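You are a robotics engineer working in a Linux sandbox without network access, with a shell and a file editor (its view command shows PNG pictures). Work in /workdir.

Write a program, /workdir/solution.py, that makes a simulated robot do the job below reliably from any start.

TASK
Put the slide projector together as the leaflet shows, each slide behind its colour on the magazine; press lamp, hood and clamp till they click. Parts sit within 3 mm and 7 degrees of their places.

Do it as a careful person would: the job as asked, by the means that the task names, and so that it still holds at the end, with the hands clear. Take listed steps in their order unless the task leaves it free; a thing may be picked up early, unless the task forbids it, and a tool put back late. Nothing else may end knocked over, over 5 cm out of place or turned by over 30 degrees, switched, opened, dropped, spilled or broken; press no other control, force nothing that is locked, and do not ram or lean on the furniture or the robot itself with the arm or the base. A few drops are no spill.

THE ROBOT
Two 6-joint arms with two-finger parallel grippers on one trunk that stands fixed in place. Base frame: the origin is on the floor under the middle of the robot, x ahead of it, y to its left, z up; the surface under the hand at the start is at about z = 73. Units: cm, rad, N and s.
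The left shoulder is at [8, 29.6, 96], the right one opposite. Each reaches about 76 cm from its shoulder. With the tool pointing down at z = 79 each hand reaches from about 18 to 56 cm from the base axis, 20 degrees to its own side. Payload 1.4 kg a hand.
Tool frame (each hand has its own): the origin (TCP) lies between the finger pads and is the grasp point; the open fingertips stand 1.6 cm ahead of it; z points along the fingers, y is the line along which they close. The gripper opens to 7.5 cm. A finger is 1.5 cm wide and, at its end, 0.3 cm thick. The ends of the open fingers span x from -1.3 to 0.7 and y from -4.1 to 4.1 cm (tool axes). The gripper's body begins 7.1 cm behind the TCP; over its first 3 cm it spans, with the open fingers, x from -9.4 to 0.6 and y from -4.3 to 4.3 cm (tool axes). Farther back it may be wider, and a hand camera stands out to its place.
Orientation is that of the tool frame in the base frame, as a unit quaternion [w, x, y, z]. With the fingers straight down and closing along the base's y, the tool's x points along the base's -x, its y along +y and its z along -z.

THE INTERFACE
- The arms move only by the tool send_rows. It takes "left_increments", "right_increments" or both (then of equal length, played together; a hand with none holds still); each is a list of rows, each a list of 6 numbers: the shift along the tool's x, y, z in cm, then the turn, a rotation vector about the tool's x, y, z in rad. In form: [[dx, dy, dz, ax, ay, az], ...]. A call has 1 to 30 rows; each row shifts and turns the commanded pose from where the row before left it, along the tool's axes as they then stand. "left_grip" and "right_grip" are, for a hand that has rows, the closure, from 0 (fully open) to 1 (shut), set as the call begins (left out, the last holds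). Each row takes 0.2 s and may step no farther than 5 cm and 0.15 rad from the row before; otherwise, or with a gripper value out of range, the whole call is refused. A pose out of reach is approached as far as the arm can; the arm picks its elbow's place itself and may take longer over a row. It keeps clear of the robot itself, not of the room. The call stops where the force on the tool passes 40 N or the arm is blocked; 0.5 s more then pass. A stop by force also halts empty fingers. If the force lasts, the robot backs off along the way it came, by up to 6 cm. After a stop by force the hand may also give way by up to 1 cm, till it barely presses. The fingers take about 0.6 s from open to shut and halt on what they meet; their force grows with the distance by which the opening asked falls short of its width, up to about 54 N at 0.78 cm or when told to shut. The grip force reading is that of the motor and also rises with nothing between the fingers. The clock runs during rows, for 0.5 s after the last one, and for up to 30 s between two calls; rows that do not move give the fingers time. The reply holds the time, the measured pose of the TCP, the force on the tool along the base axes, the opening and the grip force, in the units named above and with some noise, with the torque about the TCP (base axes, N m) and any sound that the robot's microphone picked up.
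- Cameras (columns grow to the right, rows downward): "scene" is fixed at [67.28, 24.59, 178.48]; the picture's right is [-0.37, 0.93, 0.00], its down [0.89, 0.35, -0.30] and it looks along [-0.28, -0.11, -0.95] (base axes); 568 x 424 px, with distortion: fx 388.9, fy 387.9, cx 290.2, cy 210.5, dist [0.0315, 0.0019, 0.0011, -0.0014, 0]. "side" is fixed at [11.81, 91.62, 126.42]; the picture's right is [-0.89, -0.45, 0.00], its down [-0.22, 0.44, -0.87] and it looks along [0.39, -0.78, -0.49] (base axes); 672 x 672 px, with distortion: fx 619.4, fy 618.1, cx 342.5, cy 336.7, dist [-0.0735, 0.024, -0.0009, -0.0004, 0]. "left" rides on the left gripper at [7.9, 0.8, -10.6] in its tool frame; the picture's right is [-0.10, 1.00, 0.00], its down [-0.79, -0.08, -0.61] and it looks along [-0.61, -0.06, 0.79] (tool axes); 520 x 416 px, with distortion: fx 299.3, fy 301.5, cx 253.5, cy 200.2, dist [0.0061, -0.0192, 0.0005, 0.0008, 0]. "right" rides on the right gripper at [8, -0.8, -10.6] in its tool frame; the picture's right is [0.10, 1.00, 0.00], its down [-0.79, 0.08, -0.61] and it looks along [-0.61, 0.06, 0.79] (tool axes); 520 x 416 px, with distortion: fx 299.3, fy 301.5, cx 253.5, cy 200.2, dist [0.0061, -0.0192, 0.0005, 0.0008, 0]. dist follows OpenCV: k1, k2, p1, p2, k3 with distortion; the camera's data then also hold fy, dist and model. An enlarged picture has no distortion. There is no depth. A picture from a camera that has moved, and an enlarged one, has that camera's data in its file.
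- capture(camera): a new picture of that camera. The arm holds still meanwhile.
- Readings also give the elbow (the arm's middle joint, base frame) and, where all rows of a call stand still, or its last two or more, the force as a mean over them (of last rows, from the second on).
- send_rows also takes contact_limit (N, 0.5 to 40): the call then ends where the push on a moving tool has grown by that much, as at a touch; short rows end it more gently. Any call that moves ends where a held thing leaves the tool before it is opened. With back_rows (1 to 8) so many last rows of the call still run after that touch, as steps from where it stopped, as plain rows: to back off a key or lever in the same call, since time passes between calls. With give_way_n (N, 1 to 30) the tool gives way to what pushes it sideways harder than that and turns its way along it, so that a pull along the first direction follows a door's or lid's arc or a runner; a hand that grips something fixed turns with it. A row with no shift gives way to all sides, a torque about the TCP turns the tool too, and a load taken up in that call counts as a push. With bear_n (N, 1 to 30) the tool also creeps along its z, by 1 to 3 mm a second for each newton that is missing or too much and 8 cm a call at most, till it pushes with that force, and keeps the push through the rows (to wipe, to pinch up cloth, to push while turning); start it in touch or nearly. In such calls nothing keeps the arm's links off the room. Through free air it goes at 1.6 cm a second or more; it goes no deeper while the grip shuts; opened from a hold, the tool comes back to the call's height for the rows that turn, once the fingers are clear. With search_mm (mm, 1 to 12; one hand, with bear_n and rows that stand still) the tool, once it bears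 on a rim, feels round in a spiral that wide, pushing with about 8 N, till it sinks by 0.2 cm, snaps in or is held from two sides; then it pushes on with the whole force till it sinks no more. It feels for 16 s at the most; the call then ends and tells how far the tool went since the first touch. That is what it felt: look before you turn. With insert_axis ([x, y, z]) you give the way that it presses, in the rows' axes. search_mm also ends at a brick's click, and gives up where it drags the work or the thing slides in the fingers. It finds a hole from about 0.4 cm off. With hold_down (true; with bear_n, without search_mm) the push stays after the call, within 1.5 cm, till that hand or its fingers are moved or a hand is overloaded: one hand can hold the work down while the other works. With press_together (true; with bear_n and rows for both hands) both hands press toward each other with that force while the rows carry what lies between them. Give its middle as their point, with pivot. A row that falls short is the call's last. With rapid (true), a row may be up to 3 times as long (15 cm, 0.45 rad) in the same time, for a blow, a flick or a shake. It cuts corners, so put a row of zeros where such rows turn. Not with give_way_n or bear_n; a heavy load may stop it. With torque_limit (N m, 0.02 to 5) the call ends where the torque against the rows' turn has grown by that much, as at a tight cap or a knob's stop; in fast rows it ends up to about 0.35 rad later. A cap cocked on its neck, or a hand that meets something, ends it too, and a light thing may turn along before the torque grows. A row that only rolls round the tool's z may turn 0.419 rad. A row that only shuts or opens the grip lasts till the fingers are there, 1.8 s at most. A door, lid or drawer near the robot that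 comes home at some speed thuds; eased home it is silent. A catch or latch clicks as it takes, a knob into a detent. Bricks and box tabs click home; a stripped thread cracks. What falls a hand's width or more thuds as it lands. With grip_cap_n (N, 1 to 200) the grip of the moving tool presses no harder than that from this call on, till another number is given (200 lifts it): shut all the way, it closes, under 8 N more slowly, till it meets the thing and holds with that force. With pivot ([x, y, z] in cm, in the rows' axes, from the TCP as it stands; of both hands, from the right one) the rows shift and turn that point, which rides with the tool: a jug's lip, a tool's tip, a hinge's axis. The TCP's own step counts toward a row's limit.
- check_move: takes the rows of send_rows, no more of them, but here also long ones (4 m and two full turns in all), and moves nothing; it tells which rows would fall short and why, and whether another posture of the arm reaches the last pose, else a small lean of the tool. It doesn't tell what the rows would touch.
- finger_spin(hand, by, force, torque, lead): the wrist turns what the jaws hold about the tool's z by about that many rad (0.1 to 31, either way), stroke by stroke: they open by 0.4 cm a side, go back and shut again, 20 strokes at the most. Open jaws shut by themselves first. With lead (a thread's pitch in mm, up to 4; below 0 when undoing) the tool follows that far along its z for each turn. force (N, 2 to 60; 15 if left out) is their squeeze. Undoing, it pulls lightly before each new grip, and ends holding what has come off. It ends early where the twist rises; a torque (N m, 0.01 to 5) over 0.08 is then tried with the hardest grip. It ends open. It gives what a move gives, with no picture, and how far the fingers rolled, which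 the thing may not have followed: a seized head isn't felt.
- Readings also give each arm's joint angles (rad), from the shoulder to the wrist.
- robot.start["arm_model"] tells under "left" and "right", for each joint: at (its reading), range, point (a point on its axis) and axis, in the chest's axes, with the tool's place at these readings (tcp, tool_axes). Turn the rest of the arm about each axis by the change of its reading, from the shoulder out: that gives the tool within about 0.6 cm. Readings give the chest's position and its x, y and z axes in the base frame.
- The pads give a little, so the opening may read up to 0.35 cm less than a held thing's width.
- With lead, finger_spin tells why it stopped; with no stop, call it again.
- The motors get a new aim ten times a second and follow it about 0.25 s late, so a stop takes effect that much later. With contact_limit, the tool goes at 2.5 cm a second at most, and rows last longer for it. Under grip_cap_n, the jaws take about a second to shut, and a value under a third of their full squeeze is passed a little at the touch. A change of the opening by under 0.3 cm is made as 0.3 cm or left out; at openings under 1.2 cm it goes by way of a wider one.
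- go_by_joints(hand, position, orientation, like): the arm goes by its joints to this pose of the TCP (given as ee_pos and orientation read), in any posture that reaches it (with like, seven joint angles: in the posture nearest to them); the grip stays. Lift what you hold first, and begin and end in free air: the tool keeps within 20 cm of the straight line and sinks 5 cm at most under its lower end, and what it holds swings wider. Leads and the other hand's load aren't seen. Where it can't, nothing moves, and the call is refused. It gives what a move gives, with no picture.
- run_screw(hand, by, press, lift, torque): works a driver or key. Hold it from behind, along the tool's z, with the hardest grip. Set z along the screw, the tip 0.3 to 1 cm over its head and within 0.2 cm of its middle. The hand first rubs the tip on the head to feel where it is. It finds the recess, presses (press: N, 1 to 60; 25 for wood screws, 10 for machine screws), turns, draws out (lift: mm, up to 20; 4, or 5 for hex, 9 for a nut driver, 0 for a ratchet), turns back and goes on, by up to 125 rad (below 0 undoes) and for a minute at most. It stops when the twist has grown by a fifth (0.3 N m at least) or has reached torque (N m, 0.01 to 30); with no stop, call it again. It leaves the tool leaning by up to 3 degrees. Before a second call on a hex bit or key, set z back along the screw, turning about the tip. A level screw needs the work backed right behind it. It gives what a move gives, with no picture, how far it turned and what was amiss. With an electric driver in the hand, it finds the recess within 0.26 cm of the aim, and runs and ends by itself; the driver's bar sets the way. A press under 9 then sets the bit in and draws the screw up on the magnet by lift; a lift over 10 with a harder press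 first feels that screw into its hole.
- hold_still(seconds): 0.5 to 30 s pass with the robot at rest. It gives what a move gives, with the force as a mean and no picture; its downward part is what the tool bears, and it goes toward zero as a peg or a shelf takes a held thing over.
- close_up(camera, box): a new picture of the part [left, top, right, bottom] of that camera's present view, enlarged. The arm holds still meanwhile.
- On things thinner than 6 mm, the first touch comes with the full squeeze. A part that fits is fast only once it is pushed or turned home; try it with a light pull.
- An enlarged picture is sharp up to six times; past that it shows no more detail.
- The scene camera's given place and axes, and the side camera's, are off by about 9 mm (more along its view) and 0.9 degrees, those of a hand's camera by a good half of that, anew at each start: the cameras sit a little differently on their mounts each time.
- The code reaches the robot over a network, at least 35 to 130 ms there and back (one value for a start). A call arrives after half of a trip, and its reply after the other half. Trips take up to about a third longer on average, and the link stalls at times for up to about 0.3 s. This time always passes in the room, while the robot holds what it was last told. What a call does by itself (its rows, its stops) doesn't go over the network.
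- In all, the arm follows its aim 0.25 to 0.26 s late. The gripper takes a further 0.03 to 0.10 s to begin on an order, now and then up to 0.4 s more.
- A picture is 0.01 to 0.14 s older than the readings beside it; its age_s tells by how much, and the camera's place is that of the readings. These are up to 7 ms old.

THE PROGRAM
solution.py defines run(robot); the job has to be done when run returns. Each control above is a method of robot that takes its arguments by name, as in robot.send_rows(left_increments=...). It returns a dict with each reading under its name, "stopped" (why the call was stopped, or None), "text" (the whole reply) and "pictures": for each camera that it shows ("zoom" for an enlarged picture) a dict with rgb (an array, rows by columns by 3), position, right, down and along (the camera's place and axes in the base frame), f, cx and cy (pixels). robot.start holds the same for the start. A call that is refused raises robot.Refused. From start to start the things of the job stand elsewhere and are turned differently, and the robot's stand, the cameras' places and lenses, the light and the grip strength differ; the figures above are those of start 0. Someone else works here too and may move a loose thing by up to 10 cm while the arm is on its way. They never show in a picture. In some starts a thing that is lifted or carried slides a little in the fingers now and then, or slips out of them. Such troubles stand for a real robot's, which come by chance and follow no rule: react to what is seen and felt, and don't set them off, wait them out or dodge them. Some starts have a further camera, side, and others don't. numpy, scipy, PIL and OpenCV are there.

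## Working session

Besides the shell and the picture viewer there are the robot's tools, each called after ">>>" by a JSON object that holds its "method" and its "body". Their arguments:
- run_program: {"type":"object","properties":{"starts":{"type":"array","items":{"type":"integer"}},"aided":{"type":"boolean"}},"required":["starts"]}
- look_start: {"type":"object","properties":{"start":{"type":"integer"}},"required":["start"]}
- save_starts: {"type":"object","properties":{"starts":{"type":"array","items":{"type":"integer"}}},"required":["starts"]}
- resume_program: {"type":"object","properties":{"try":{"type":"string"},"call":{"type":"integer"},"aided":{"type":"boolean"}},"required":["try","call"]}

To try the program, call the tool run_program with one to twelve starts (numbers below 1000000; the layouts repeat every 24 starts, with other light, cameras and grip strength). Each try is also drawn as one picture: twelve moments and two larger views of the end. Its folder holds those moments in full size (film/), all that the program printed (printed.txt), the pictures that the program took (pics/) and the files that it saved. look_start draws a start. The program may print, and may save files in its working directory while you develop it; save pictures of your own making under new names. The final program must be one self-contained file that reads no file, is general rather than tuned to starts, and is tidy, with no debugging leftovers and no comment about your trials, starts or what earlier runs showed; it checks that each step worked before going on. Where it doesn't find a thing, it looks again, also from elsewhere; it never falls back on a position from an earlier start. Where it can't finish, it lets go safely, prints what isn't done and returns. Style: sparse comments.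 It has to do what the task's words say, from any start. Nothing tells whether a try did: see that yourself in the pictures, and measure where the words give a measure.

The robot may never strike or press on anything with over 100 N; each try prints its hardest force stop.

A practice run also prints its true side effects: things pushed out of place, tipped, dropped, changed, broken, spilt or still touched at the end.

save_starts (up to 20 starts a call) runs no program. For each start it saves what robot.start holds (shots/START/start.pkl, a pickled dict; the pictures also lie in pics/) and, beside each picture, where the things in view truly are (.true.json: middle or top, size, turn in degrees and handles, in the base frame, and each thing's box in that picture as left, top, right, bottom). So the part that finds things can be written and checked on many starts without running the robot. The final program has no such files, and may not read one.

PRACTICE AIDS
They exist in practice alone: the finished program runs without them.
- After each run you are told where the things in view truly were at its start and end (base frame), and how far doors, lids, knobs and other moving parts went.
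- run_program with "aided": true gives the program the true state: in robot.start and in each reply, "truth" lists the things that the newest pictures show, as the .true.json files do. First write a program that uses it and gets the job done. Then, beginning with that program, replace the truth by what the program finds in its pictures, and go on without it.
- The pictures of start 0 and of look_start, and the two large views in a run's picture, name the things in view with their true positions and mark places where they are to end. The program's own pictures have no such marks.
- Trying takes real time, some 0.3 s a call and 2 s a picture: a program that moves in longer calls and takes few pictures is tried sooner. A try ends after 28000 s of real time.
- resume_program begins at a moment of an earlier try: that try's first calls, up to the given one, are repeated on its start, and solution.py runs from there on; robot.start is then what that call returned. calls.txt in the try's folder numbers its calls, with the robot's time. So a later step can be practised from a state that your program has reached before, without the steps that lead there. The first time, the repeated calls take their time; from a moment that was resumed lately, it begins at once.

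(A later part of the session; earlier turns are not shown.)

```bash
cd /workdir && cat src/job.py
```

```text
class Seat:
    """Where a part belongs on its holder, the heights over it at which to stop and look, and where to press it."""

    def __init__(self, holder, place, stops, catch=None):
        self.holder, self.pose, self.stops, self.catch = holder, shift(place), stops, catch


def plate_seat(slot_name):
    return Seat('projector', (SLOTS[slot_name][0], AXIS_Y, AXIS_Z), (2.5,))


SEATS = {
    'lamp': Seat('projector', (SOCKET_X, AXIS_Y, DECK), (1.9,), catch=(0, 0, 6.0)),
    'mirror': plate_seat('mirror'), 'condenser 1': plate_seat('rear'), 'condenser 2': plate_seat('front'), 'filter': plate_seat('filter'),
    'hood': Seat('projector', (HOOD_X, AXIS_Y, DECK), (6.6, 1.2), catch=(0, 0, 8.56)),
    'lens': Seat('projector', (CRADLE_X + LENS_OFFSET, AXIS_Y, AXIS_Z), (2.4,)),
    'clamp': Seat('projector', (CRADLE_X, AXIS_Y, 5.25), (2.6,), catch=(0, 0, 3.77)),
    'magazine': Seat('projector', (*WELL, DECK), (1.2,))}
UNDER_HOOD = list(SEATS)[:5]
GRIP, TRIES = 30, 16
SEARCH = [(0, 0), (0, 0), *circle(0.13, n=4)[[0, 2, 1, 3]], *circle(0.25, n=6)[[1, 4, 2, 5, 0, 3]]]


class Hands(Body):
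    """Takes parts, sets them in and presses them home."""

    def __init__(self, robot):
        super().__init__(robot)
        self.failed, self.heeded = [], set()

    def post_witness(self, worker, point, poses):
        """Sets the other hand where its camera sees a point from the side; returns that arm if it could."""
        arm, world = self.other(worker), self.world
        busy = np.array([worker.skeleton(q) for q in [worker.q, *worker.solve(np.array(poses))[0]]])
        own = unit((point - apply(poses[-1], worker.mount[:3, 3])) * [1, 1, 0])
        scene = [(finger_model(round(worker.opening, 2)), poses[-1]), *world.scene([self.load(worker)])]
        targets = point + np.array(list(product((-1.5, 1.5), (-1.5, 1.5), (0, 1.5))))

        def cost(eye, T):
            if gap(arm.skeleton(arm.solve(T)[0]), busy) < 19:
                return np.inf
            return 3 * self.hidden(eye, targets, scene) + (unit((point - eye) * [1, 1, 0]) @ own) ** 2 + 0.5 * (apart(T, arm.pose)[0] > 12)

        T, least = self.vantage(arm, point, (28, 38, 50), (40, 55), cost)
        if self.sees(arm, point) and cost(arm.camera.pose[:3, 3], arm.pose) < least + 0.3:
            return arm
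        return arm if self.visit(arm, T, least) else None

    def heed(self, thing):
        """Raises, once for each, if the last view missed some large thing other than this one."""
        for other in set(self.world.missed) - self.heeded - {thing}:
            self.heeded.add(other)
            raise Trouble(f'the {other.name} is not where it was')

    def approach(self, thing, plan):
        """Brings a hand over a thing and plans again on what it sees there, shunning grasps that have failed."""
        grasps = grasps_of(thing.kind)
        bias = np.zeros((2, len(grasps.poses)))
        for name, a, T in self.failed:
            bias[a] += 1.5 * (name == thing.name) * (np.abs(grasps.poses - T)[:, :3] < [0.4, 0.4, 0.4, 1.0]).all((1, 2))
        move = plan(bias)
        for _ in range(3):
            arm = self.arms[move.a] if np.isfinite(move.cost) else None
            if arm:
                bias[move.a, move.g] -= 0.5
                self.hover(thing, move)
            if not any(f.good or (f.fair and (n or thing.parent)) for n, f in enumerate(islice(self.views_of(thing), 2))):
                raise Lost(thing)
            move = plan(bias)
            if np.isfinite(move.cost) and self.arms[move.a] is arm:
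                return move
            if not np.isfinite(move.cost) and not arm:
                break
        raise Trouble(f'there is no way to take the {thing.name}')

    def hover(self, thing, move):
        """Brings a hand to the top of its way down to a grasp; returns that way."""
        arm, (T, opening) = self.arms[move.a], move.first.tool(move.a, move.g)
        way = self.clear_above(arm, raised(T, BACK_OFF * way_out(T)), opening)[::-1]
        self.failed.append((thing.name, move.a, move.first.grasps.poses[move.g]))
        distance, angle = apart(arm.pose, way[0])
        if distance > 2 or angle > 0.15:
            self.travel(arm, way[0], max(opening, 4.0))
        self.failed.pop()
        return way

    def close_on(self, thing, move, force):
        """Goes down on a thing and shuts the fingers; returns the tool's pose in the thing's frame."""
        arm, station = self.arms[move.a], move.first
        (T, opening), width = station.tool(move.a, move.g), station.grasps.widths[move.g]
        way, skew, before = way_out(T), station.skews[station.best[move.a, move.g]], thing.pose
        down = self.hover(thing, move)
        self.failed.append((thing.name, move.a, station.grasps.poses[move.g]))
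        self.move(arm, [*down, raised(T, 2.8 * way)], steady=True, opening=opening)
        result = self.inspect(arm, thing)
        if result.count > 60 and result.support < 0.25:
            raise Lost(thing)
        self.heed(thing)
        change = thing.pose @ inv(before)
        if thing.kind in ROUND:
            change = shift(thing.centre) @ frame(Rot.align_vectors(*[P[:3, :3] @ ROUND[thing.kind] for P in (thing.pose, before)])[0].as_matrix()) @ shift(-apply(before, thing.model.centre))
        if apart(change @ T, T)[0] > 1.2:
            raise Shifted(f'the {thing.name} has moved')
        T = change @ T
        self.move(arm, [raised(T, 2.2 * way), T], 0.4, steady=True)
        if apart(arm.pose, T)[0] > 0.22:
            self.move(arm, [T], steady=True)
        if apart(arm.pose, T)[0] > 0.45:
            raise Trouble(f'the fingers met something at the {thing.name}')
        if (apply(T, HULL)[:, 2] - self.world.level(T[:3, 3])).min() < 0.15:
            self.feel(arm, raised(T, -0.3 * EZ))
        self.grip(arm, 0, grip_cap_n=force)
        for _ in range(3):
            if skew and arm.opening > width + 0.1:
                self.grip(arm, min(arm.opening + 0.6, 7.5))
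                self.grip(arm, 0)
        if not -0.5 < arm.opening - width < (1.5 if skew else 0.04 if thing.parent and width < 1 else 0.3) or arm.opening < 0.5 * width:
            self.grip(arm, min(max(opening, arm.opening + 0.6), 7.5))
            raise Trouble(f'the fingers did not close on the {thing.name}')
        self.failed.pop()
        off = inv(arm.pose) @ T
        return station.grasps.poses[move.g] @ inv(shift(off[0, 3], 0, off[2, 3]) @ turn(EY, rotvec(off)[1]))

    def pick(self, thing, move):
        """Takes and lifts a part; tells whether it lies square in the fingers."""
        arm, skew = self.arms[move.a], move.first.skews[move.first.best[move.a, move.g]]
        grasp, holder = self.close_on(thing, move, GRIP), thing.parent
        pose, excess = arm.pose @ inv(grasp), max(arm.opening + 0.05 - move.first.grasps.widths[move.g], 0)
        tips, rest = apply(arm.pose, [0, 0, 0.7]), np.clip(excess / 2.2, 0, abs(skew))
        pose = shift(tips) @ turn(EZ, -np.sign(skew) * rest) @ shift(-tips) @ pose
        cov = both(arm.pose) @ spread([0.1, 0.03, 0.1], [1.2, 2, 1.2]) @ both(arm.pose).T + spread([0.3, 0.3, 0.1], [2, 2, 2 + 30 * rest]) * bool(skew)
        self.world.put(thing.name, pose, carry(tips, pose[:3, 3]) @ cov @ carry(tips, pose[:3, 3]).T, arm)
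        arm.width, start = arm.opening, arm.pose
        self.move(arm, [raised(start, 2.2 * EZ)], 0.8)
        if holder and holder not in self.heeded:
            result = self.world.measure(self.look(arm, thing.centre, 9), arm.camera, holder)
            if result.count > 100 and result.support < 0.25:
                self.heeded.add(holder)
                self.move(arm, [start], 0.4)
                self.open_and_leave(arm, thing, holder)
                raise Trouble(f'the {thing.name} takes the {holder.name} along')
        self.move(arm, self.clear_above(arm, arm.pose, arm.opening))
        return excess < 0.3

    def set_in(self, arm, thing, move, slack):
        """Lowers a held part into a station under the eye of both cameras, feeling about if it meets a rim."""
        world, station, holder = self.world, move.second, move.second.holder
        pose = station.poses[station.best[move.a, move.g]]
        relative = inv(holder.pose) @ pose if holder else pose
        target = lambda: holder.pose @ relative if holder else relative
        tool = lambda height, aside=(0, 0): raised(target(), [*aside, height]) @ inv(thing.local)
        height = lambda: thing.pose[2, 3] - target()[2, 3]
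        stage = self.clear_above(arm, tool(station.stops[0] + 1), arm.opening)
        self.travel(arm, stage[-1])
        witness = self.post_witness(arm, apply(target(), thing.model.centre) + station.stops[-1] * EZ, stage[::-1] + [tool(0)])

        def watch():
            since = world.looks
            for eye in (arm, witness) if witness else (arm,):
                self.inspect(eye, thing, (thing.centre + apply(target(), thing.model.centre)) / 2)
                if eye is arm:
                    self.heed(thing)
            if holder and max(t.seen for t in (holder, *world.riders(holder.parent or holder))) <= since:
                raise Trouble(f'the {holder.name} is not where it was')
            if clearance(tool(0), hand_at(arm.opening), ROOM - 0.4, world.scene([thing]))[0] < 0 or arm.solve(tool(0))[1] < 0:
                raise Shifted(f'the {thing.name} has slid in the fingers')
            if not holder and clearance(raised(target(), 0.7 * EZ), thing.model.skin(0.8), 0.25, world.scene([thing]))[0] < 0:
                raise Shifted(f'the place for the {thing.name} is no longer free')

        def sink(rim, floor, aside):
            step = np.clip(arm.read[2, 3] - pushing(arm, arm.pose, -4 * EZ)[2, 3], 0.9, 1.5)
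            while True:
                self.feel(arm, tool(max(rim - step, floor - 0.5), aside))
                if floor + slack < height() > rim - step + 0.4:
                    self.bear(arm, tool(height(), aside), 5.0)
                if height() < floor + slack or height() > rim - 0.25:
                    return height() < floor + slack
                rim = height()

        watch()
        self.move(arm, self.clear_above(arm, tool(station.stops[0] + 1), arm.opening)[::-1], 2.0)
        for stop, floor in zip(station.stops, [*station.stops[1:], 0]):
            for aside in SEARCH if holder else SEARCH[:1]:
                self.move(arm, [raised(arm.pose, max(stop - height(), 0) * EZ), tool(stop, aside)], 0.8, steady=True)
                watch()
                for _ in range(3):
                    if np.linalg.norm((thing.pose @ inv(thing.local) - tool(stop, aside))[:2, 3]) > (0.09 if holder else 0.3):
                        self.move(arm, [tool(stop, aside)], steady=True)
                if sink(stop - 0.5, floor, aside) or not holder:
                    break
            else:
                raise Misfit(f'the {thing.name} does not go in')
        return target()

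    def open_and_leave(self, arm, thing=None, holder=None):
        self.relax(arm)
        self.grip(arm, min(arm.opening + 0.1 + 2 * DROP_GAP, 7.5))
        if thing:
            lever = carry(thing.centre, thing.pose[:3, 3])
            self.world.hand_over(thing, holder, lever @ spread(0.1, 2) @ lever.T)
        T = raised(arm.pose, BACK_OFF * way_out(arm.pose))
        self.feel(arm, raised(arm.pose, 1.8 * way_out(arm.pose)))
        self.move(arm, self.clear_above(arm, T, arm.opening))

    def press(self, thing, catch):
        """Presses a part home with shut fingertips, harder and harder and at last rocking it; tells whether it clicked."""
        point = lambda: apply(thing.pose, catch)
        tips, choices = np.array([(x, y, 1.5) for x in (-0.5, 0.7) for y in (-0.3, 0.3)]), []
        for arm, tilt, roll in product(self.arms, np.radians(np.arange(0, 53, 7.5)), np.radians(np.arange(-105, 106, 15))):
            R = leaning(self.heading(arm, point()), tilt) @ rot(EZ, roll)
            depth = tips @ R[2]
            tip = R @ np.average(tips, 0, np.exp(-(depth - depth.min()) / 0.15))
            choices.append((arm, frame(R, -np.array([*tip[:2], depth.min()])), 2 * tilt + 0.01 * gap(arm.pose[:3, 3], point())))
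        cost = np.array([ease(arm, raised(T, point())[None], 3)[0] + extra for arm, T, extra in choices])
        cost[clearance(np.array([raised(T, point() + 0.3 * EZ) for _, T, _ in choices]), hand_at(0), ROOM, self.world.scene([thing])) <= 0] = np.inf
        if not np.isfinite(cost.min()):
            raise Trouble(f'there is no way to press the {thing.name}')
        arm, T, _ = choices[cost.argmin()]
        tool, clicks = lambda height: raised(T, point() + height * EZ), self.clicks
        self.travel(arm, self.clear_above(arm, tool(2), 3.0)[-1], 3.0)
        self.inspect(arm, thing)
        self.move(arm, [tool(2), tool(0.6)], steady=True, opening=0)
        self.inspect(arm, thing)
        self.move(arm, [tool(0.5)], steady=True)
        with suppress(Trouble):
            self.feel(arm, tool(-0.4))
            for force in range(6, 45, 4):
                if self.clicks == clicks and arm.force[2] < 32:
                    here, sways = tool(arm.pose[2, 3] - tool(0)[2, 3]), circle(0.12 * force, n=4)[[0, 2, 1, 3]] if force > 24 else []
                    self.send(arm, paced([arm.aim, *[pushing(arm, here, [x, y, -force]) for x, y in (*sways, (0, 0))]], 0.6 + 0.2 * len(sways)))
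        self.relax(arm)
        self.move(arm, [tool(1.5), *self.clear_above(arm, tool(3), 3.0)], opening=3.0)
        return self.clicks > clicks

    def withdraw(self, arm):
        """Takes a hand up and out of whatever it is near."""
        with suppress(Trouble):
            if self.room(arm, [arm.pose], arm.opening)[0] < SAFE:
                way = 2.5 * EZ if self.load(arm) else BACK_OFF * way_out(arm.pose)
                self.relax(arm)
                self.move(arm, self.clear_above(arm, arm.true(within_reach(arm, raised(arm.pose, way))), arm.opening), 0.8)


class Job(Hands):
    """Works through the leaflet's steps, checking each."""

    def __init__(self, robot):
        super().__init__(robot)
        self.seats, self.done, self.clicked = dict(SEATS), [], set()
        self.pulls, self.firm = 0, True

    def survey(self):
        self.world.take_stock(self.overview(), self.done)

    def locate(self, name):
        world = self.world
        if name not in world.things:
            self.survey()
        if name not in world.things and not self.search(name, world.last_seen.get(name, np.array([50, 0, TOP]))):
            raise Stuck(f'the {name} is nowhere to be seen')
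        return world[name]

    def goal(self, thing):
        seat = self.seats[thing.name]
        holder = self.world[seat.holder]
        poses = [holder.pose @ seat.pose @ S for S in ALIKE[thing.kind]]
        if thing.kind in ('mirror', 'filter', *LABELS):
            extra = [0.5 * (S[0, 0] < 0) + 3 * (S[2, 2] < 0.5) * (thing.pose[2, 2] > 0.9) for S in ALIKE[thing.kind]]
        else:
            extra = [0.1 * apart(T, thing.pose)[1] for T in poses]
        return Station(thing.kind, poses, DROP_GAP, extra, holder, seat.stops)

    def bring_near(self):
        """Pulls the projector by its gate to where the hands can work on it."""
        world, projector = self.world, self.world['projector']
        step = plan_pull(world, self.done) if self.pulls < 4 else None
        if step is None or not np.isfinite(plan_haul(world, step, 0).cost):
            return
        self.pulls += 1
        end = projector.pose[:3, 3] + step
        move = self.approach(projector, lambda bias: plan_haul(world, step, bias))
        if np.linalg.norm(projector.pose[:3, 3] + step - end) > 1:
            return
        arm = self.arms[move.a]
        self.close_on(projector, move, 50)
        start = arm.pose
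        with suppress(Trouble):
            for force in range(7, 24, 2):
                gone = (arm.pose - start)[:3, 3] @ step / (step @ step)
                if gone < 1 - 0.8 / np.linalg.norm(step):
                    shares = np.linspace(gone, 1, 6) if force == 7 else [1]
                    self.send(arm, paced([arm.aim, *[pushing(arm, raised(start, s * step), force * unit(step)) for s in shares]], 0.7))
        projector.local = raised(projector.pose, (arm.pose - start)[:3, 3] * [1, 1, 0])
        world.filter.loosen(projector, spread([0.6, 0.6, 0], [0, 0, 4]))
        self.open_and_leave(arm)
        if sum(f.good for f in islice(self.views_of(projector), 2)) < 2:
            self.survey()

    def deliver(self, thing):
        """Takes a held part to its seat, or to a rest from which it can be taken better."""
        arm, seat, goal = thing.parent, self.seats[thing.name], self.goal(thing)
        self.inspect(arm, thing)
        move = plan_place(self.world, thing, goal, self.firm)
        if not np.isfinite(move.cost):
            raise Stuck(f'there is no way to put the {thing.name} down')
        clicks = self.clicks
        pose = self.set_in(arm, thing, move, 0.7 if seat.catch and move.second is goal else 0.3)
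        self.open_and_leave(arm, thing, move.second.holder)
        if move.second.holder:
            lever = carry(apply(pose, thing.model.centre), pose[:3, 3])
            self.world.put(thing.name, pose, lever @ spread([0.06, 0.06, 0.2 if seat.catch else 0.06], 1.5) @ lever.T, move.second.holder)
        if self.clicks > clicks and move.second is goal:
            self.clicked.add(thing.name)

    def misfit(self, thing):
        """How far a part is from its seat: sideways and upward in cm, and in angle."""
        seat = self.seats[thing.name]
        goal = self.world[seat.holder].pose @ seat.pose
        off = thing.centre - apply(goal, thing.model.centre)
        angle = min(apart(thing.pose, goal @ S)[1] for S in ALIKE[thing.kind])
        if thing.kind in ROUND:
            angle = np.arccos(np.clip((thing.pose[:3, :3] @ ROUND[thing.kind]) @ goal[:3, :3] @ ROUND[thing.kind], -1, 1))
        return np.array([np.linalg.norm(off[:2]), off[2], np.degrees(angle)])

    def in_seat(self, thing, proud):
        """Looks at a part until two views show it in its seat, or all the views there are have been tried."""
        within = lambda: (self.misfit(thing) < [0.3, 0.3 + proud, 7]).all()
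        if self.misfit(thing)[0] > 1.0:
            return False
        fits = []
        for result in self.views_of(thing):
            fits.append(result)
            if sum(f.fair for f in fits) >= 2 - (len(fits) > 2) and within():
                return True
        if not any(f.fair for f in fits):
            raise Lost(thing)
        return within()

    def secure(self, thing):
        """Tells whether a part sits as it should, pressing it home if it has a catch."""
        catch = self.seats[thing.name].catch
        if catch and thing.name not in self.clicked:
            if not self.in_seat(thing, 0.6):
                return False
            if not any(self.press(thing, catch) for _ in range(2)):
                return False
            self.clicked.add(thing.name)
        return self.in_seat(thing, 0)

    def advance(self, name):
        """One step toward seating a part; true once it has been seen in its seat."""
        thing = self.locate(name)
        if not isinstance(thing.parent, Arm):
            if self.secure(thing):
                return True
            self.bring_near()
            thing = self.locate(name)
            move = self.approach(thing, lambda bias: plan_pick(self.world, thing, self.goal(thing), bias))
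            self.clicked.discard(name)
            self.firm = self.pick(thing, move)
        self.deliver(thing)
        return False

    def persist(self, step, failure, tries=TRIES):
        """Repeats a step until it reports success, recovering from what goes wrong."""
        self.heeded.clear()
        for _ in range(tries):
            try:
                if step():
                    return
            except Trouble as trouble:
                print(trouble)
                self.recover(trouble)
        raise Stuck(failure)

    def fit_part(self, name):
        self.persist(lambda: self.advance(name), f'the {name} could not be fitted')
        self.done.append(name)

    def recover(self, trouble):
        for arm in self.arms:
            self.withdraw(arm)
        if isinstance(trouble, Lost) and trouble.thing.name != 'projector':
            self.world.forget(trouble.thing)
        elif isinstance(trouble, (Misfit, NoWay)) and any(map(self.load, self.arms)):
            self.firm = False
        elif not isinstance(trouble, Shifted):
            with suppress(Trouble):
                self.survey()

    def read_labels(self):
        """Gives each slide the slot behind the label of its colour."""
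        magazine, costs = self.world['magazine'], np.zeros((len(SLIDE_SLOTS), len(LABELS)))
        spots = lambda xs, z: apply(magazine.pose, [[(x + d, -2.85, z + d) for d in (-0.2, 0, 0.2)] for x in xs])
        expected = np.array([SHADES[PAINTS[c]] - SHADES[PAINTS['beige']] for c in LABELS])
        eyes, read = [], np.zeros(len(SLIDE_SLOTS), bool)
        for _ in range(4):
            labels, scene = spots(SLIDE_SLOTS, 1.6), self.world.scene()
            cost = lambda eye, T: 4 * (unit(eye - labels[3, 1]) @ magazine.pose[:3, 1]) + 4 * self.hidden(eye, labels[:, 1], scene) + sum(gap(eye, e) < 10 for e in eyes)
            if not (arm := self.go_and_see(labels[3, 1], (22, 32, 45), (35, 50, 60), cost)):
                continue
            view = self.look(arm, labels[3, 1], 8)
            eyes.append(view.eye)
            if self.world.observe(view, arm.camera, magazine).good:
                colour = lambda P: np.median(shades(sample(view.rgb, view.project(P))), -2)
                seen = colour(spots(SLIDE_SLOTS, 1.6)) - colour(apply(magazine.pose, [(x, -2.85, 1.6) for x in SLIDE_SLOTS[1:] - 0.75]))
                clear = np.array([not self.hidden(view.eye, P, self.world.scene(hands=True)) for P in spots(SLIDE_SLOTS, 1.6)])
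                costs += clear[:, None] * np.linalg.norm((seen[:, None] - expected) * [0.5, 1, 1], axis=2)
                read |= clear
            slots, colours = linear_sum_assignment(costs)
            if read.all() and (colours == costs.argmin(1)).all():
                break
        if read.sum() < len(read) - 1:
            raise Trouble('the labels are not all in sight')
        self.seats |= {LABELS[c]: Seat('magazine', (SLIDE_SLOTS[k], 0, 2.875), (2.7,)) for k, c in zip(slots, colours)}
        return True

    def assemble(self):
        self.locate('projector')
        for arm in self.arms:
            with suppress(Trouble):
                self.get_bearings(arm)
        for name in SEATS:
            self.fit_part(name)
        self.persist(self.read_labels, 'the labels cannot be read', 4)
        for name in list(self.seats)[len(SEATS):]:
            self.fit_part(name)
        for name in list(self.seats)[len(UNDER_HOOD):]:
            self.done.remove(name)
            self.fit_part(name)

    def finish(self):
        """Puts down whatever is still held and takes the hands away."""
        for arm in self.arms:
            if thing := self.load(arm):
                with suppress(Trouble):
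                    move = plan_rest(self.world, thing)
                    if np.isfinite(move.cost):
                        self.set_in(arm, thing, move, 0.3)
                with suppress(Trouble):
                    drop = apply(thing.pose, thing.model.points)[:, 2].min() - self.world.level(thing.centre)
                    self.move(arm, [raised(arm.pose, -max(drop, 0.1) * EZ)], 0.5, contact_limit=8)
                with suppress(Trouble):
                    self.open_and_leave(arm, thing)
            self.withdraw(arm)
            with suppress(Trouble):
                self.park(arm)


def run(robot):
    job = Job(robot)
    try:
        job.assemble()
    except (Stuck, Trouble) as reason:
        print(reason)
    finally:
        job.finish()
        left = [name for name in (*SEATS, *LABELS) if name not in job.done]
        print('Not done: ' + ', '.join(left) if left else 'The projector is put together.')
```

```bash
cd /workdir && cat src/act.py
```

```text
SIGHT = np.radians(29)
SAFE, CEILING = 1.4, TOP + 10.5
STICK = np.array([3.5, 6, -8, 4, 2.5, 2.5]) / 1000
STIFFNESS = np.array([80, 80, 80, 20, 10, 10]) * 100.0


class Trouble(Exception):
    """A step went otherwise than planned."""


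class NoWay(Trouble):
    """An arm cannot get to a pose."""


class Misfit(Trouble):
    """A part does not go in as it is held."""


class Shifted(Trouble):
    """A part has been seen elsewhere than the plan took it to be."""


class Lost(Trouble):
    def __init__(self, thing):
        super().__init__(f'the {thing.name} is not where it was')
        self.thing = thing


class Stuck(Exception):
    """The job cannot go on."""


def between(A, B, share):
    return frame(A[:3, :3] @ rot(rotvec(A[:3, :3].T @ B[:3, :3]), share), A[:3, 3] + share * (B[:3, 3] - A[:3, 3]))


def apart(A, B):
    d = difference(A, B)
    return np.linalg.norm(d[:3]), np.linalg.norm(d[3:])


def paced(poses, speed):
    """Evenly spaced poses along a chain, closer at both ends."""
    lengths = np.array([max(d, 28 * a) for d, a in map(apart, poses, poses[1:])]) + 1e-6
    marks, total = np.concatenate([[0], np.cumsum(lengths)]), lengths.sum()
    out, at = [], 0.0
    while at < total - 1e-9:
        at = min(at + min(speed, 0.8 + 0.5 * at, 0.5 + 0.4 * (total - at)), total)
        k = min(np.searchsorted(marks, at), len(lengths)) - 1
        out.append(between(poses[k], poses[k + 1], (at - marks[k]) / lengths[k]))
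    return out


def shaken(arm, aims, sizes):
    """Aims with a slight wobble that keeps the joints from sticking."""
    phase = np.pi / 2 * (np.arange(len(aims))[:, None] + [0.5, 1.5, 1.5, 1.5, 0.5, 0.5])
    wobble = np.sign(np.sin(phase)) * STICK * np.reshape(sizes, (-1, 1))
    return [arm.kin.forward(q) for q in arm.kin.solve(np.array(aims))[0] + wobble]


def pushing(arm, T, force):
    """The aim at which the soft joints make a tool that is held at a pose push with a given force."""
    q = arm.kin.solve(arm.reading(T))[0]
    axes, points, _ = arm.axes(q)
    return arm.kin.forward(q + np.cross(axes, T[:3, 3] - points) @ force / STIFFNESS)


def leaning(yaw, tilt=0.0):
    """Fingers pointing down, then leant toward a heading, with the camera behind them."""
    return rot(EZ, yaw) @ rot(EY, -tilt) @ DOWN


def aimed(arm, point, yaw, zenith, distance):
    R = leaning(yaw, zenith - SIGHT)
    return frame(R, point - R @ (arm.mount[:3, 3] + distance * np.array([-np.sin(SIGHT), 0, np.cos(SIGHT)])))


def within_reach(arm, T):
    for _ in range(4):
        q, spare, _ = arm.solve(T)
        if spare < 0.5:
            T = raised(T, (0.55 - spare) * 1.2 * unit(arm.kin.base - apply(T, arm.kin.wrist)) * [1, 1, 0])
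    return np.clip(arm.solve(T)[0], arm.kin.range[:, 0] + 0.03, arm.kin.range[:, 1] - 0.03)


def gap(A, B):
    return np.linalg.norm(A.reshape(-1, 1, 3) - B.reshape(-1, 3), axis=-1).min()


class Body:
    """Moves the arms clear of all that is known, and looks through the cameras."""

    def __init__(self, robot):
        self.robot, self.world = robot, World(robot.start)
        self.arms, self.clicks, self.barred = self.world.arms, 0, []

    def call(self, name, **arguments):
        try:
            reply = getattr(self.robot, name)(**arguments)
        except self.robot.Refused as refusal:
            raise Trouble(f'a move was refused: {refusal}') from refusal
        for arm in self.arms:
            self.world.follow(arm, arm.take(reply))
        self.clicks += bool(re.search(r'heard:.*(snap|click)', reply['text']))
        return reply

    def send(self, arm, aims, opening=None, **options):
        """Commands poses, one a row, and keeps track of the last."""
        if opening is not None:
            options[arm.side + '_grip'] = float(np.clip(1 - opening / 7.5, 0, 1))
        for k in range(0, len(aims), 30):
            chain = [arm.aim, *aims[k:k + 30]]
            rows = [[*S[:3, 3].tolist(), *rotvec(S).tolist()] for S in (inv(A) @ B for A, B in zip(chain, chain[1:]))]
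            reply = self.call('send_rows', **{arm.side + '_increments': rows}, **options)
            arm.aim, stopped, short = chain[-1], reply['stopped'], 'out of reach' in reply['text']
            if stopped or short:
                arm.aim, arm.rests = arm.read, 0
            if (load := self.load(arm)) and opening is None and arm.opening < 0.6 * arm.width:
                self.world.forget(load)
                raise Trouble(f'the {load.name} slipped out of the fingers')
            if stopped:
                raise Trouble(f'the {arm.side} arm was stopped: {stopped}')
            if short:
                self.barred.append(aims[-1][:3, 3])
                raise NoWay(f'the {arm.side} arm fell short')

    def grip(self, arm, opening, **options):
        self.send(arm, [arm.aim] * 2, opening, **options)

    def move(self, arm, poses, speed=1.5, steady=False, **options):
        """Moves through free air; a steady move ends in a dying wobble, which brings the tool much nearer."""
        aims = paced([arm.aim, *map(arm.reading, poses)], speed)
        if steady:
            aims += shaken(arm, aims[-1:] * 13, [*np.linspace(1.9, 0.7, 12), 0])
        self.send(arm, aims, **options)
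        if steady and (arm.rests < 2 or apart(arm.aim, arm.read)[0] < 0.6):
            arm.rests += 1
            arm.aim = between(arm.aim, arm.read, max(1 / arm.rests, 0.3))
        elif apart(arm.aim, arm.read)[0] > 1.6:
            self.relax(arm)
            raise Trouble(f'the {arm.side} arm was held up')

    def feel(self, arm, T):
        """Moves slowly, wobbling, toward a pose that may lie beyond a touch."""
        aims = paced([arm.aim, arm.reading(T)], 0.18)
        self.send(arm, shaken(arm, aims + aims[-1:] * 4, [1.1] * len(aims) + [1.1, 1.1, 0.8, 0]))

    def bear(self, arm, T, force):
        """Pushes straight down, wobbling, so that a bevel can draw a part in."""
        aims = paced([arm.aim, pushing(arm, T, -force * EZ)], 0.3)
        self.send(arm, shaken(arm, aims + aims[-1:] * 8, [1.3] * (len(aims) + 6) + [0.8, 0]))

    def relax(self, arm):
        self.send(arm, paced([arm.aim, arm.read], 1.5))

    def load(self, arm):
        return next((t for t in self.world.things.values() if t.parent is arm), None)

    def outline(self, arm, opening):
        """Points on a hand and its load, with the room that each needs."""
        load, points, room = self.load(arm), hand_at(opening), np.minimum(ROOM, 0.7)
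        skin = apply(load.local, load.model.skin(0.8)) if load else np.zeros((0, 3))
        return np.vstack([points, skin]), np.concatenate([room, np.zeros(len(skin))])

    def room(self, arm, poses, opening):
        return clearance(np.array(poses), *self.outline(arm, opening), self.world.scene([self.load(arm)]), NEAR)

    def clear_above(self, arm, T, opening):
        """Poses from T up to where there is room enough to travel."""
        poses = [arm.true(within_reach(arm, raised(T, h * EZ))) if h else T for h in np.arange(0, 17, 1.5)]
        low = np.array([apply(P, self.outline(arm, opening)[0])[:, 2].min() for P in poses])
        return poses[:np.argmax(np.minimum(self.room(arm, poses, opening), SAFE + 0.2) + 0.1 * np.minimum(low, CEILING)) + 1]

    def route(self, arm, end, opening):
        """Joint angles along the lowest arch to a pose that leaves room all the way."""
        q0, q1 = arm.q, arm.solve(end)[0]
        count = int(max(np.abs(q1 - q0).max() / 0.08, apart(arm.pose, end)[0] / 2)) + 2
        line = [arm.true(q) for q in np.linspace(q0, q1, count)]
        low, high = sorted((line[0][2, 3], line[-1][2, 3]))
        ends, best = self.room(arm, [line[0], line[-1]], opening), None
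        for level in (low, high, *(high + np.array([2, 4, 7, 10, 14, 20]))):
            heights = lambda T: np.arange(T[2, 3], level, 1.5)
            poses = [(line[0], z) for z in heights(line[0])] + [(T, max(T[2, 3], level)) for T in line] + [(line[-1], z) for z in heights(line[-1])[::-1]]
            way = [within_reach(arm, raised(T, (z - T[2, 3]) * EZ)) for T, z in poses]
            room = self.room(arm, [arm.true(q) for q in way], opening)
            short = (np.minimum(SAFE, np.minimum(*[e + 0.3 * np.arange(len(way))[::s] for e, s in zip(ends - 0.25, (1, -1))])) - room).max()
            if best is None or short < best[0]:
                best = short, way
            if short <= 0:
                break
        if best[0] > SAFE - 0.3:
            raise NoWay(f'the {arm.side} arm has no free way')
        return best[1]

    def other(self, arm):
        return self.arms[arm is self.arms[0]]

    def travel(self, arm, end, opening=None):
        width = arm.opening if opening is None else opening
        way, other = self.route(arm, end, max(width, arm.opening)), self.other(arm)
        if gap(np.array([arm.skeleton(q) for q in way[::2] + way[-1:]]), other.skeleton(other.q)) < 16:
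            self.park(other)
        self.move(arm, [*map(arm.true, way[1:-1]), end], 2.5 if self.load(arm) else 3.9, opening=opening)

    def park(self, arm):
        side = np.sign(arm.kin.base[1])
        T = frame(leaning(0), [42, 33 * side, 90]) if self.load(arm) else frame(leaning(1.3 * side, 0.25), [14, 60 * side, 101])
        if apart(arm.pose, T)[0] > 6:
            self.move(arm, [arm.true(q) for q in self.route(arm, T, arm.opening)[1:]], 3.9)

    def visit(self, arm, T, cost):
        """Takes an empty hand to a vantage; tells whether it got there."""
        with suppress(NoWay):
            if np.isfinite(cost):
                self.travel(arm, T, 7.5)
                return True
        return False

    def picture(self, arm, box):
        picture = self.robot.close_up(camera=arm.side, box=[int(v) for v in box])['pictures']['zoom']
        self.world.follow(arm, pose_of(picture) @ inv(arm.mount))
        return View(picture, arm.camera.pose)

    def look(self, arm, point, radius):
        """A picture by a hand's camera that takes in a ball about a point."""
        lens, Q = arm.lens, apply(inv(arm.camera.pose), point)
        half = lens['size'] / 2 * np.clip(2 * radius * lens['f'] / Q[2] / lens['size'][1], 0.2, 0.8)
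        middle = np.clip(Q[:2] / Q[2] * lens['f'] + [lens['cx'], lens['cy']], half, lens['size'] * [1, 0.81] - half)
        return self.picture(arm, [*(middle - half), *(middle + half)])

    def sees(self, arm, point):
        Q = apply(inv(arm.camera.pose), point)
        return 8 < Q[2] < 70 and abs(Q[0]) < 0.65 * Q[2] and -0.45 < Q[1] / Q[2] < 0.35

    def vantage(self, arm, point, distances, zeniths, extra):
        """The handiest pose from which a hand's camera sees a point, and its cost."""
        yaws = self.heading(arm, point) + np.radians(np.arange(-90, 91, 15))
        T = np.array([aimed(arm, point, *way) for way in product(yaws, np.radians(zeniths), distances)])
        cost = ease(arm, T, 0) + 0.01 * np.linalg.norm(T[:, :3, 3] - arm.pose[:3, 3], axis=1)
        cost += sum(2.0 * (np.linalg.norm(T[:, :3, 3] - P, axis=1) < 8) for P in self.barred)
        k = np.flatnonzero(np.isfinite(cost))
        if len(k):
            cost[k] += np.where(self.room(arm, T[k], 7.5) > SAFE, [extra(apply(P, arm.mount[:3, 3]), P) for P in T[k]], np.inf)
        return T[cost.argmin()], cost.min()

    def go_and_see(self, *wishes):
        """Sends the empty hand with the best vantage there; returns its arm if it arrives."""
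        T, cost, arm = min(((*self.vantage(arm, *wishes), arm) for arm in self.arms if not self.load(arm)), key=lambda choice: choice[1])
        return arm if self.visit(arm, T, cost) else None

    def heading(self, arm, point):
        x, y = (point - arm.kin.base)[:2]
        return np.arctan2(y, x)

    def overview(self):
        """The whole table in one sharp picture from the camera overhead."""
        for arm in self.arms:
            self.park(arm)
        wide = self.robot.capture(camera='scene')['pictures']['scene']
        view = View(wide, self.world.overhead.pose)
        table = np.array([[x, y, TOP + 1] for x in np.arange(24, 86, 2.0) for y in np.arange(-58, 72, 2.0)])
        uv = view.project(table)
        uv = uv[view.holds(uv, 0)]
        size = (view.size * view.f / np.median(view.depth(table)) / 9.5).astype(int)
        spaced = lambda values, k: np.clip(np.linspace(values.min(), values.max() - size[k], int(np.ptp(values) / (size[k] - 3)) + 1), 0, view.size[k] - size[k]).astype(int)
        corners = [(x, y) for y in spaced(uv[:, 1], 1) for x in spaced(uv[(uv[:, 1] >= y) & (uv[:, 1] <= y + size[1]), 0], 0)]
        tiles = [self.robot.close_up(camera='scene', box=[*map(int, c), *map(int, c + size)])['pictures']['zoom'] for c in corners]
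        return Survey(View(stitch(wide, tiles), view.pose))

    def find_fingers(self, arm):
        """Learns how the camera sits on the hand from the open fingers."""
        world, view = self.world, self.picture(arm, np.tile(arm.lens['size'], 2) * [0.25, 0.31, 0.73, 0.79])
        result = fit(view, finger_model(round(arm.opening, 2)), arm.pose, 2 * world.filter.doubt(world.seen_from(arm.camera, arm)) + BLUR)
        if result.support > 0.45:
            world.absorb(view, arm.camera, arm, result)
        return result.support > 0.45

    def get_bearings(self, arm):
        """Learns the errors of an arm from views of the projector and of the tray on its side."""
        world, known = self.world, self.find_fingers(arm)
        trays = sorted((t for t in world.things.values() if 'tray' in t.name), key=lambda t: np.linalg.norm(t.centre - arm.kin.base))
        for thing, swing in [(world['projector'], 0), (world['projector'], 60), *[(tray, -45) for tray in trays[:1]]]:
            wish = self.heading(arm, thing.centre) - np.sign(arm.kin.base[1]) * np.radians(swing)
            T, cost = self.vantage(arm, thing.centre, [33], (30, 40, 50), lambda eye, T: 2 * abs(wrap(np.arctan2(-T[1, 0], -T[0, 0]) - wish)))
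            if self.visit(arm, T, cost):
                known = known or self.find_fingers(arm)
                world.observe(self.look(arm, thing.centre, 16), arm.camera)

    def inspect(self, arm, thing, point=None):
        view = self.look(arm, thing.centre if point is None else point, min(thing.model.radius, 11) + 3.5)
        return self.world.observe(view, arm.camera, thing)

    def hidden(self, eye, targets, scene):
        return (cast(eye, unit(targets - eye), scene)[0] < np.linalg.norm(targets - eye, axis=1) - 0.7).mean()

    def views_of(self, thing):
        """Fits of a thing, first from where the hands are, then from other sides."""
        eyes = []
        for arm in sorted(self.arms, key=lambda arm: np.linalg.norm(arm.pose[:3, 3] - thing.centre)):
            if self.sees(arm, thing.centre):
                eyes.append(arm.camera.pose[:3, 3])
                yield self.inspect(arm, thing)
        for _ in range(3):
            targets, scene = apply(thing.pose, thing.model.skin(2.0)), self.world.scene([thing])
            cost = lambda eye, T: 3 * self.hidden(eye, targets, scene) + sum(max(unit(eye - thing.centre) @ unit(e - thing.centre), 0) ** 6 for e in eyes)
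            if arm := self.go_and_see(thing.centre, (22, 32, 45), (20, 35, 50), cost):
                eyes.append(arm.camera.pose[:3, 3])
                yield self.inspect(arm, thing)

    def search(self, name, hint):
        """Looks for a thing with the hands' cameras, beginning near a hint."""
        spots = [np.array([x, y, TOP]) for x in (34, 50, 66) for y in range(-40, 61, 20)]
        for point in [np.array([*hint[:2], TOP])] * 2 + sorted(spots, key=lambda P: np.linalg.norm(P - hint)):
            fresh = lambda eye, T: 2 * (gap(eye, np.array([arm.camera.pose[:3, 3] for arm in self.arms])) < 15)
            if arm := self.go_and_see(point, (30, 38), (10, 25, 40), fresh):
                view = self.look(arm, point, 16)
                self.world.observe(view, arm.camera)
                survey = Survey(view)
                for model, pose in self.world.scene(hands=True):
                    if not any(model is MODELS[tray] for tray in ('optics tray', 'slide tray')):
                        survey.take(model, pose, 0 if model is MODELS['projector'] else -1)
                if self.world.discover(survey, arm.camera, name, 0.45):
                    return True
        return False
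```

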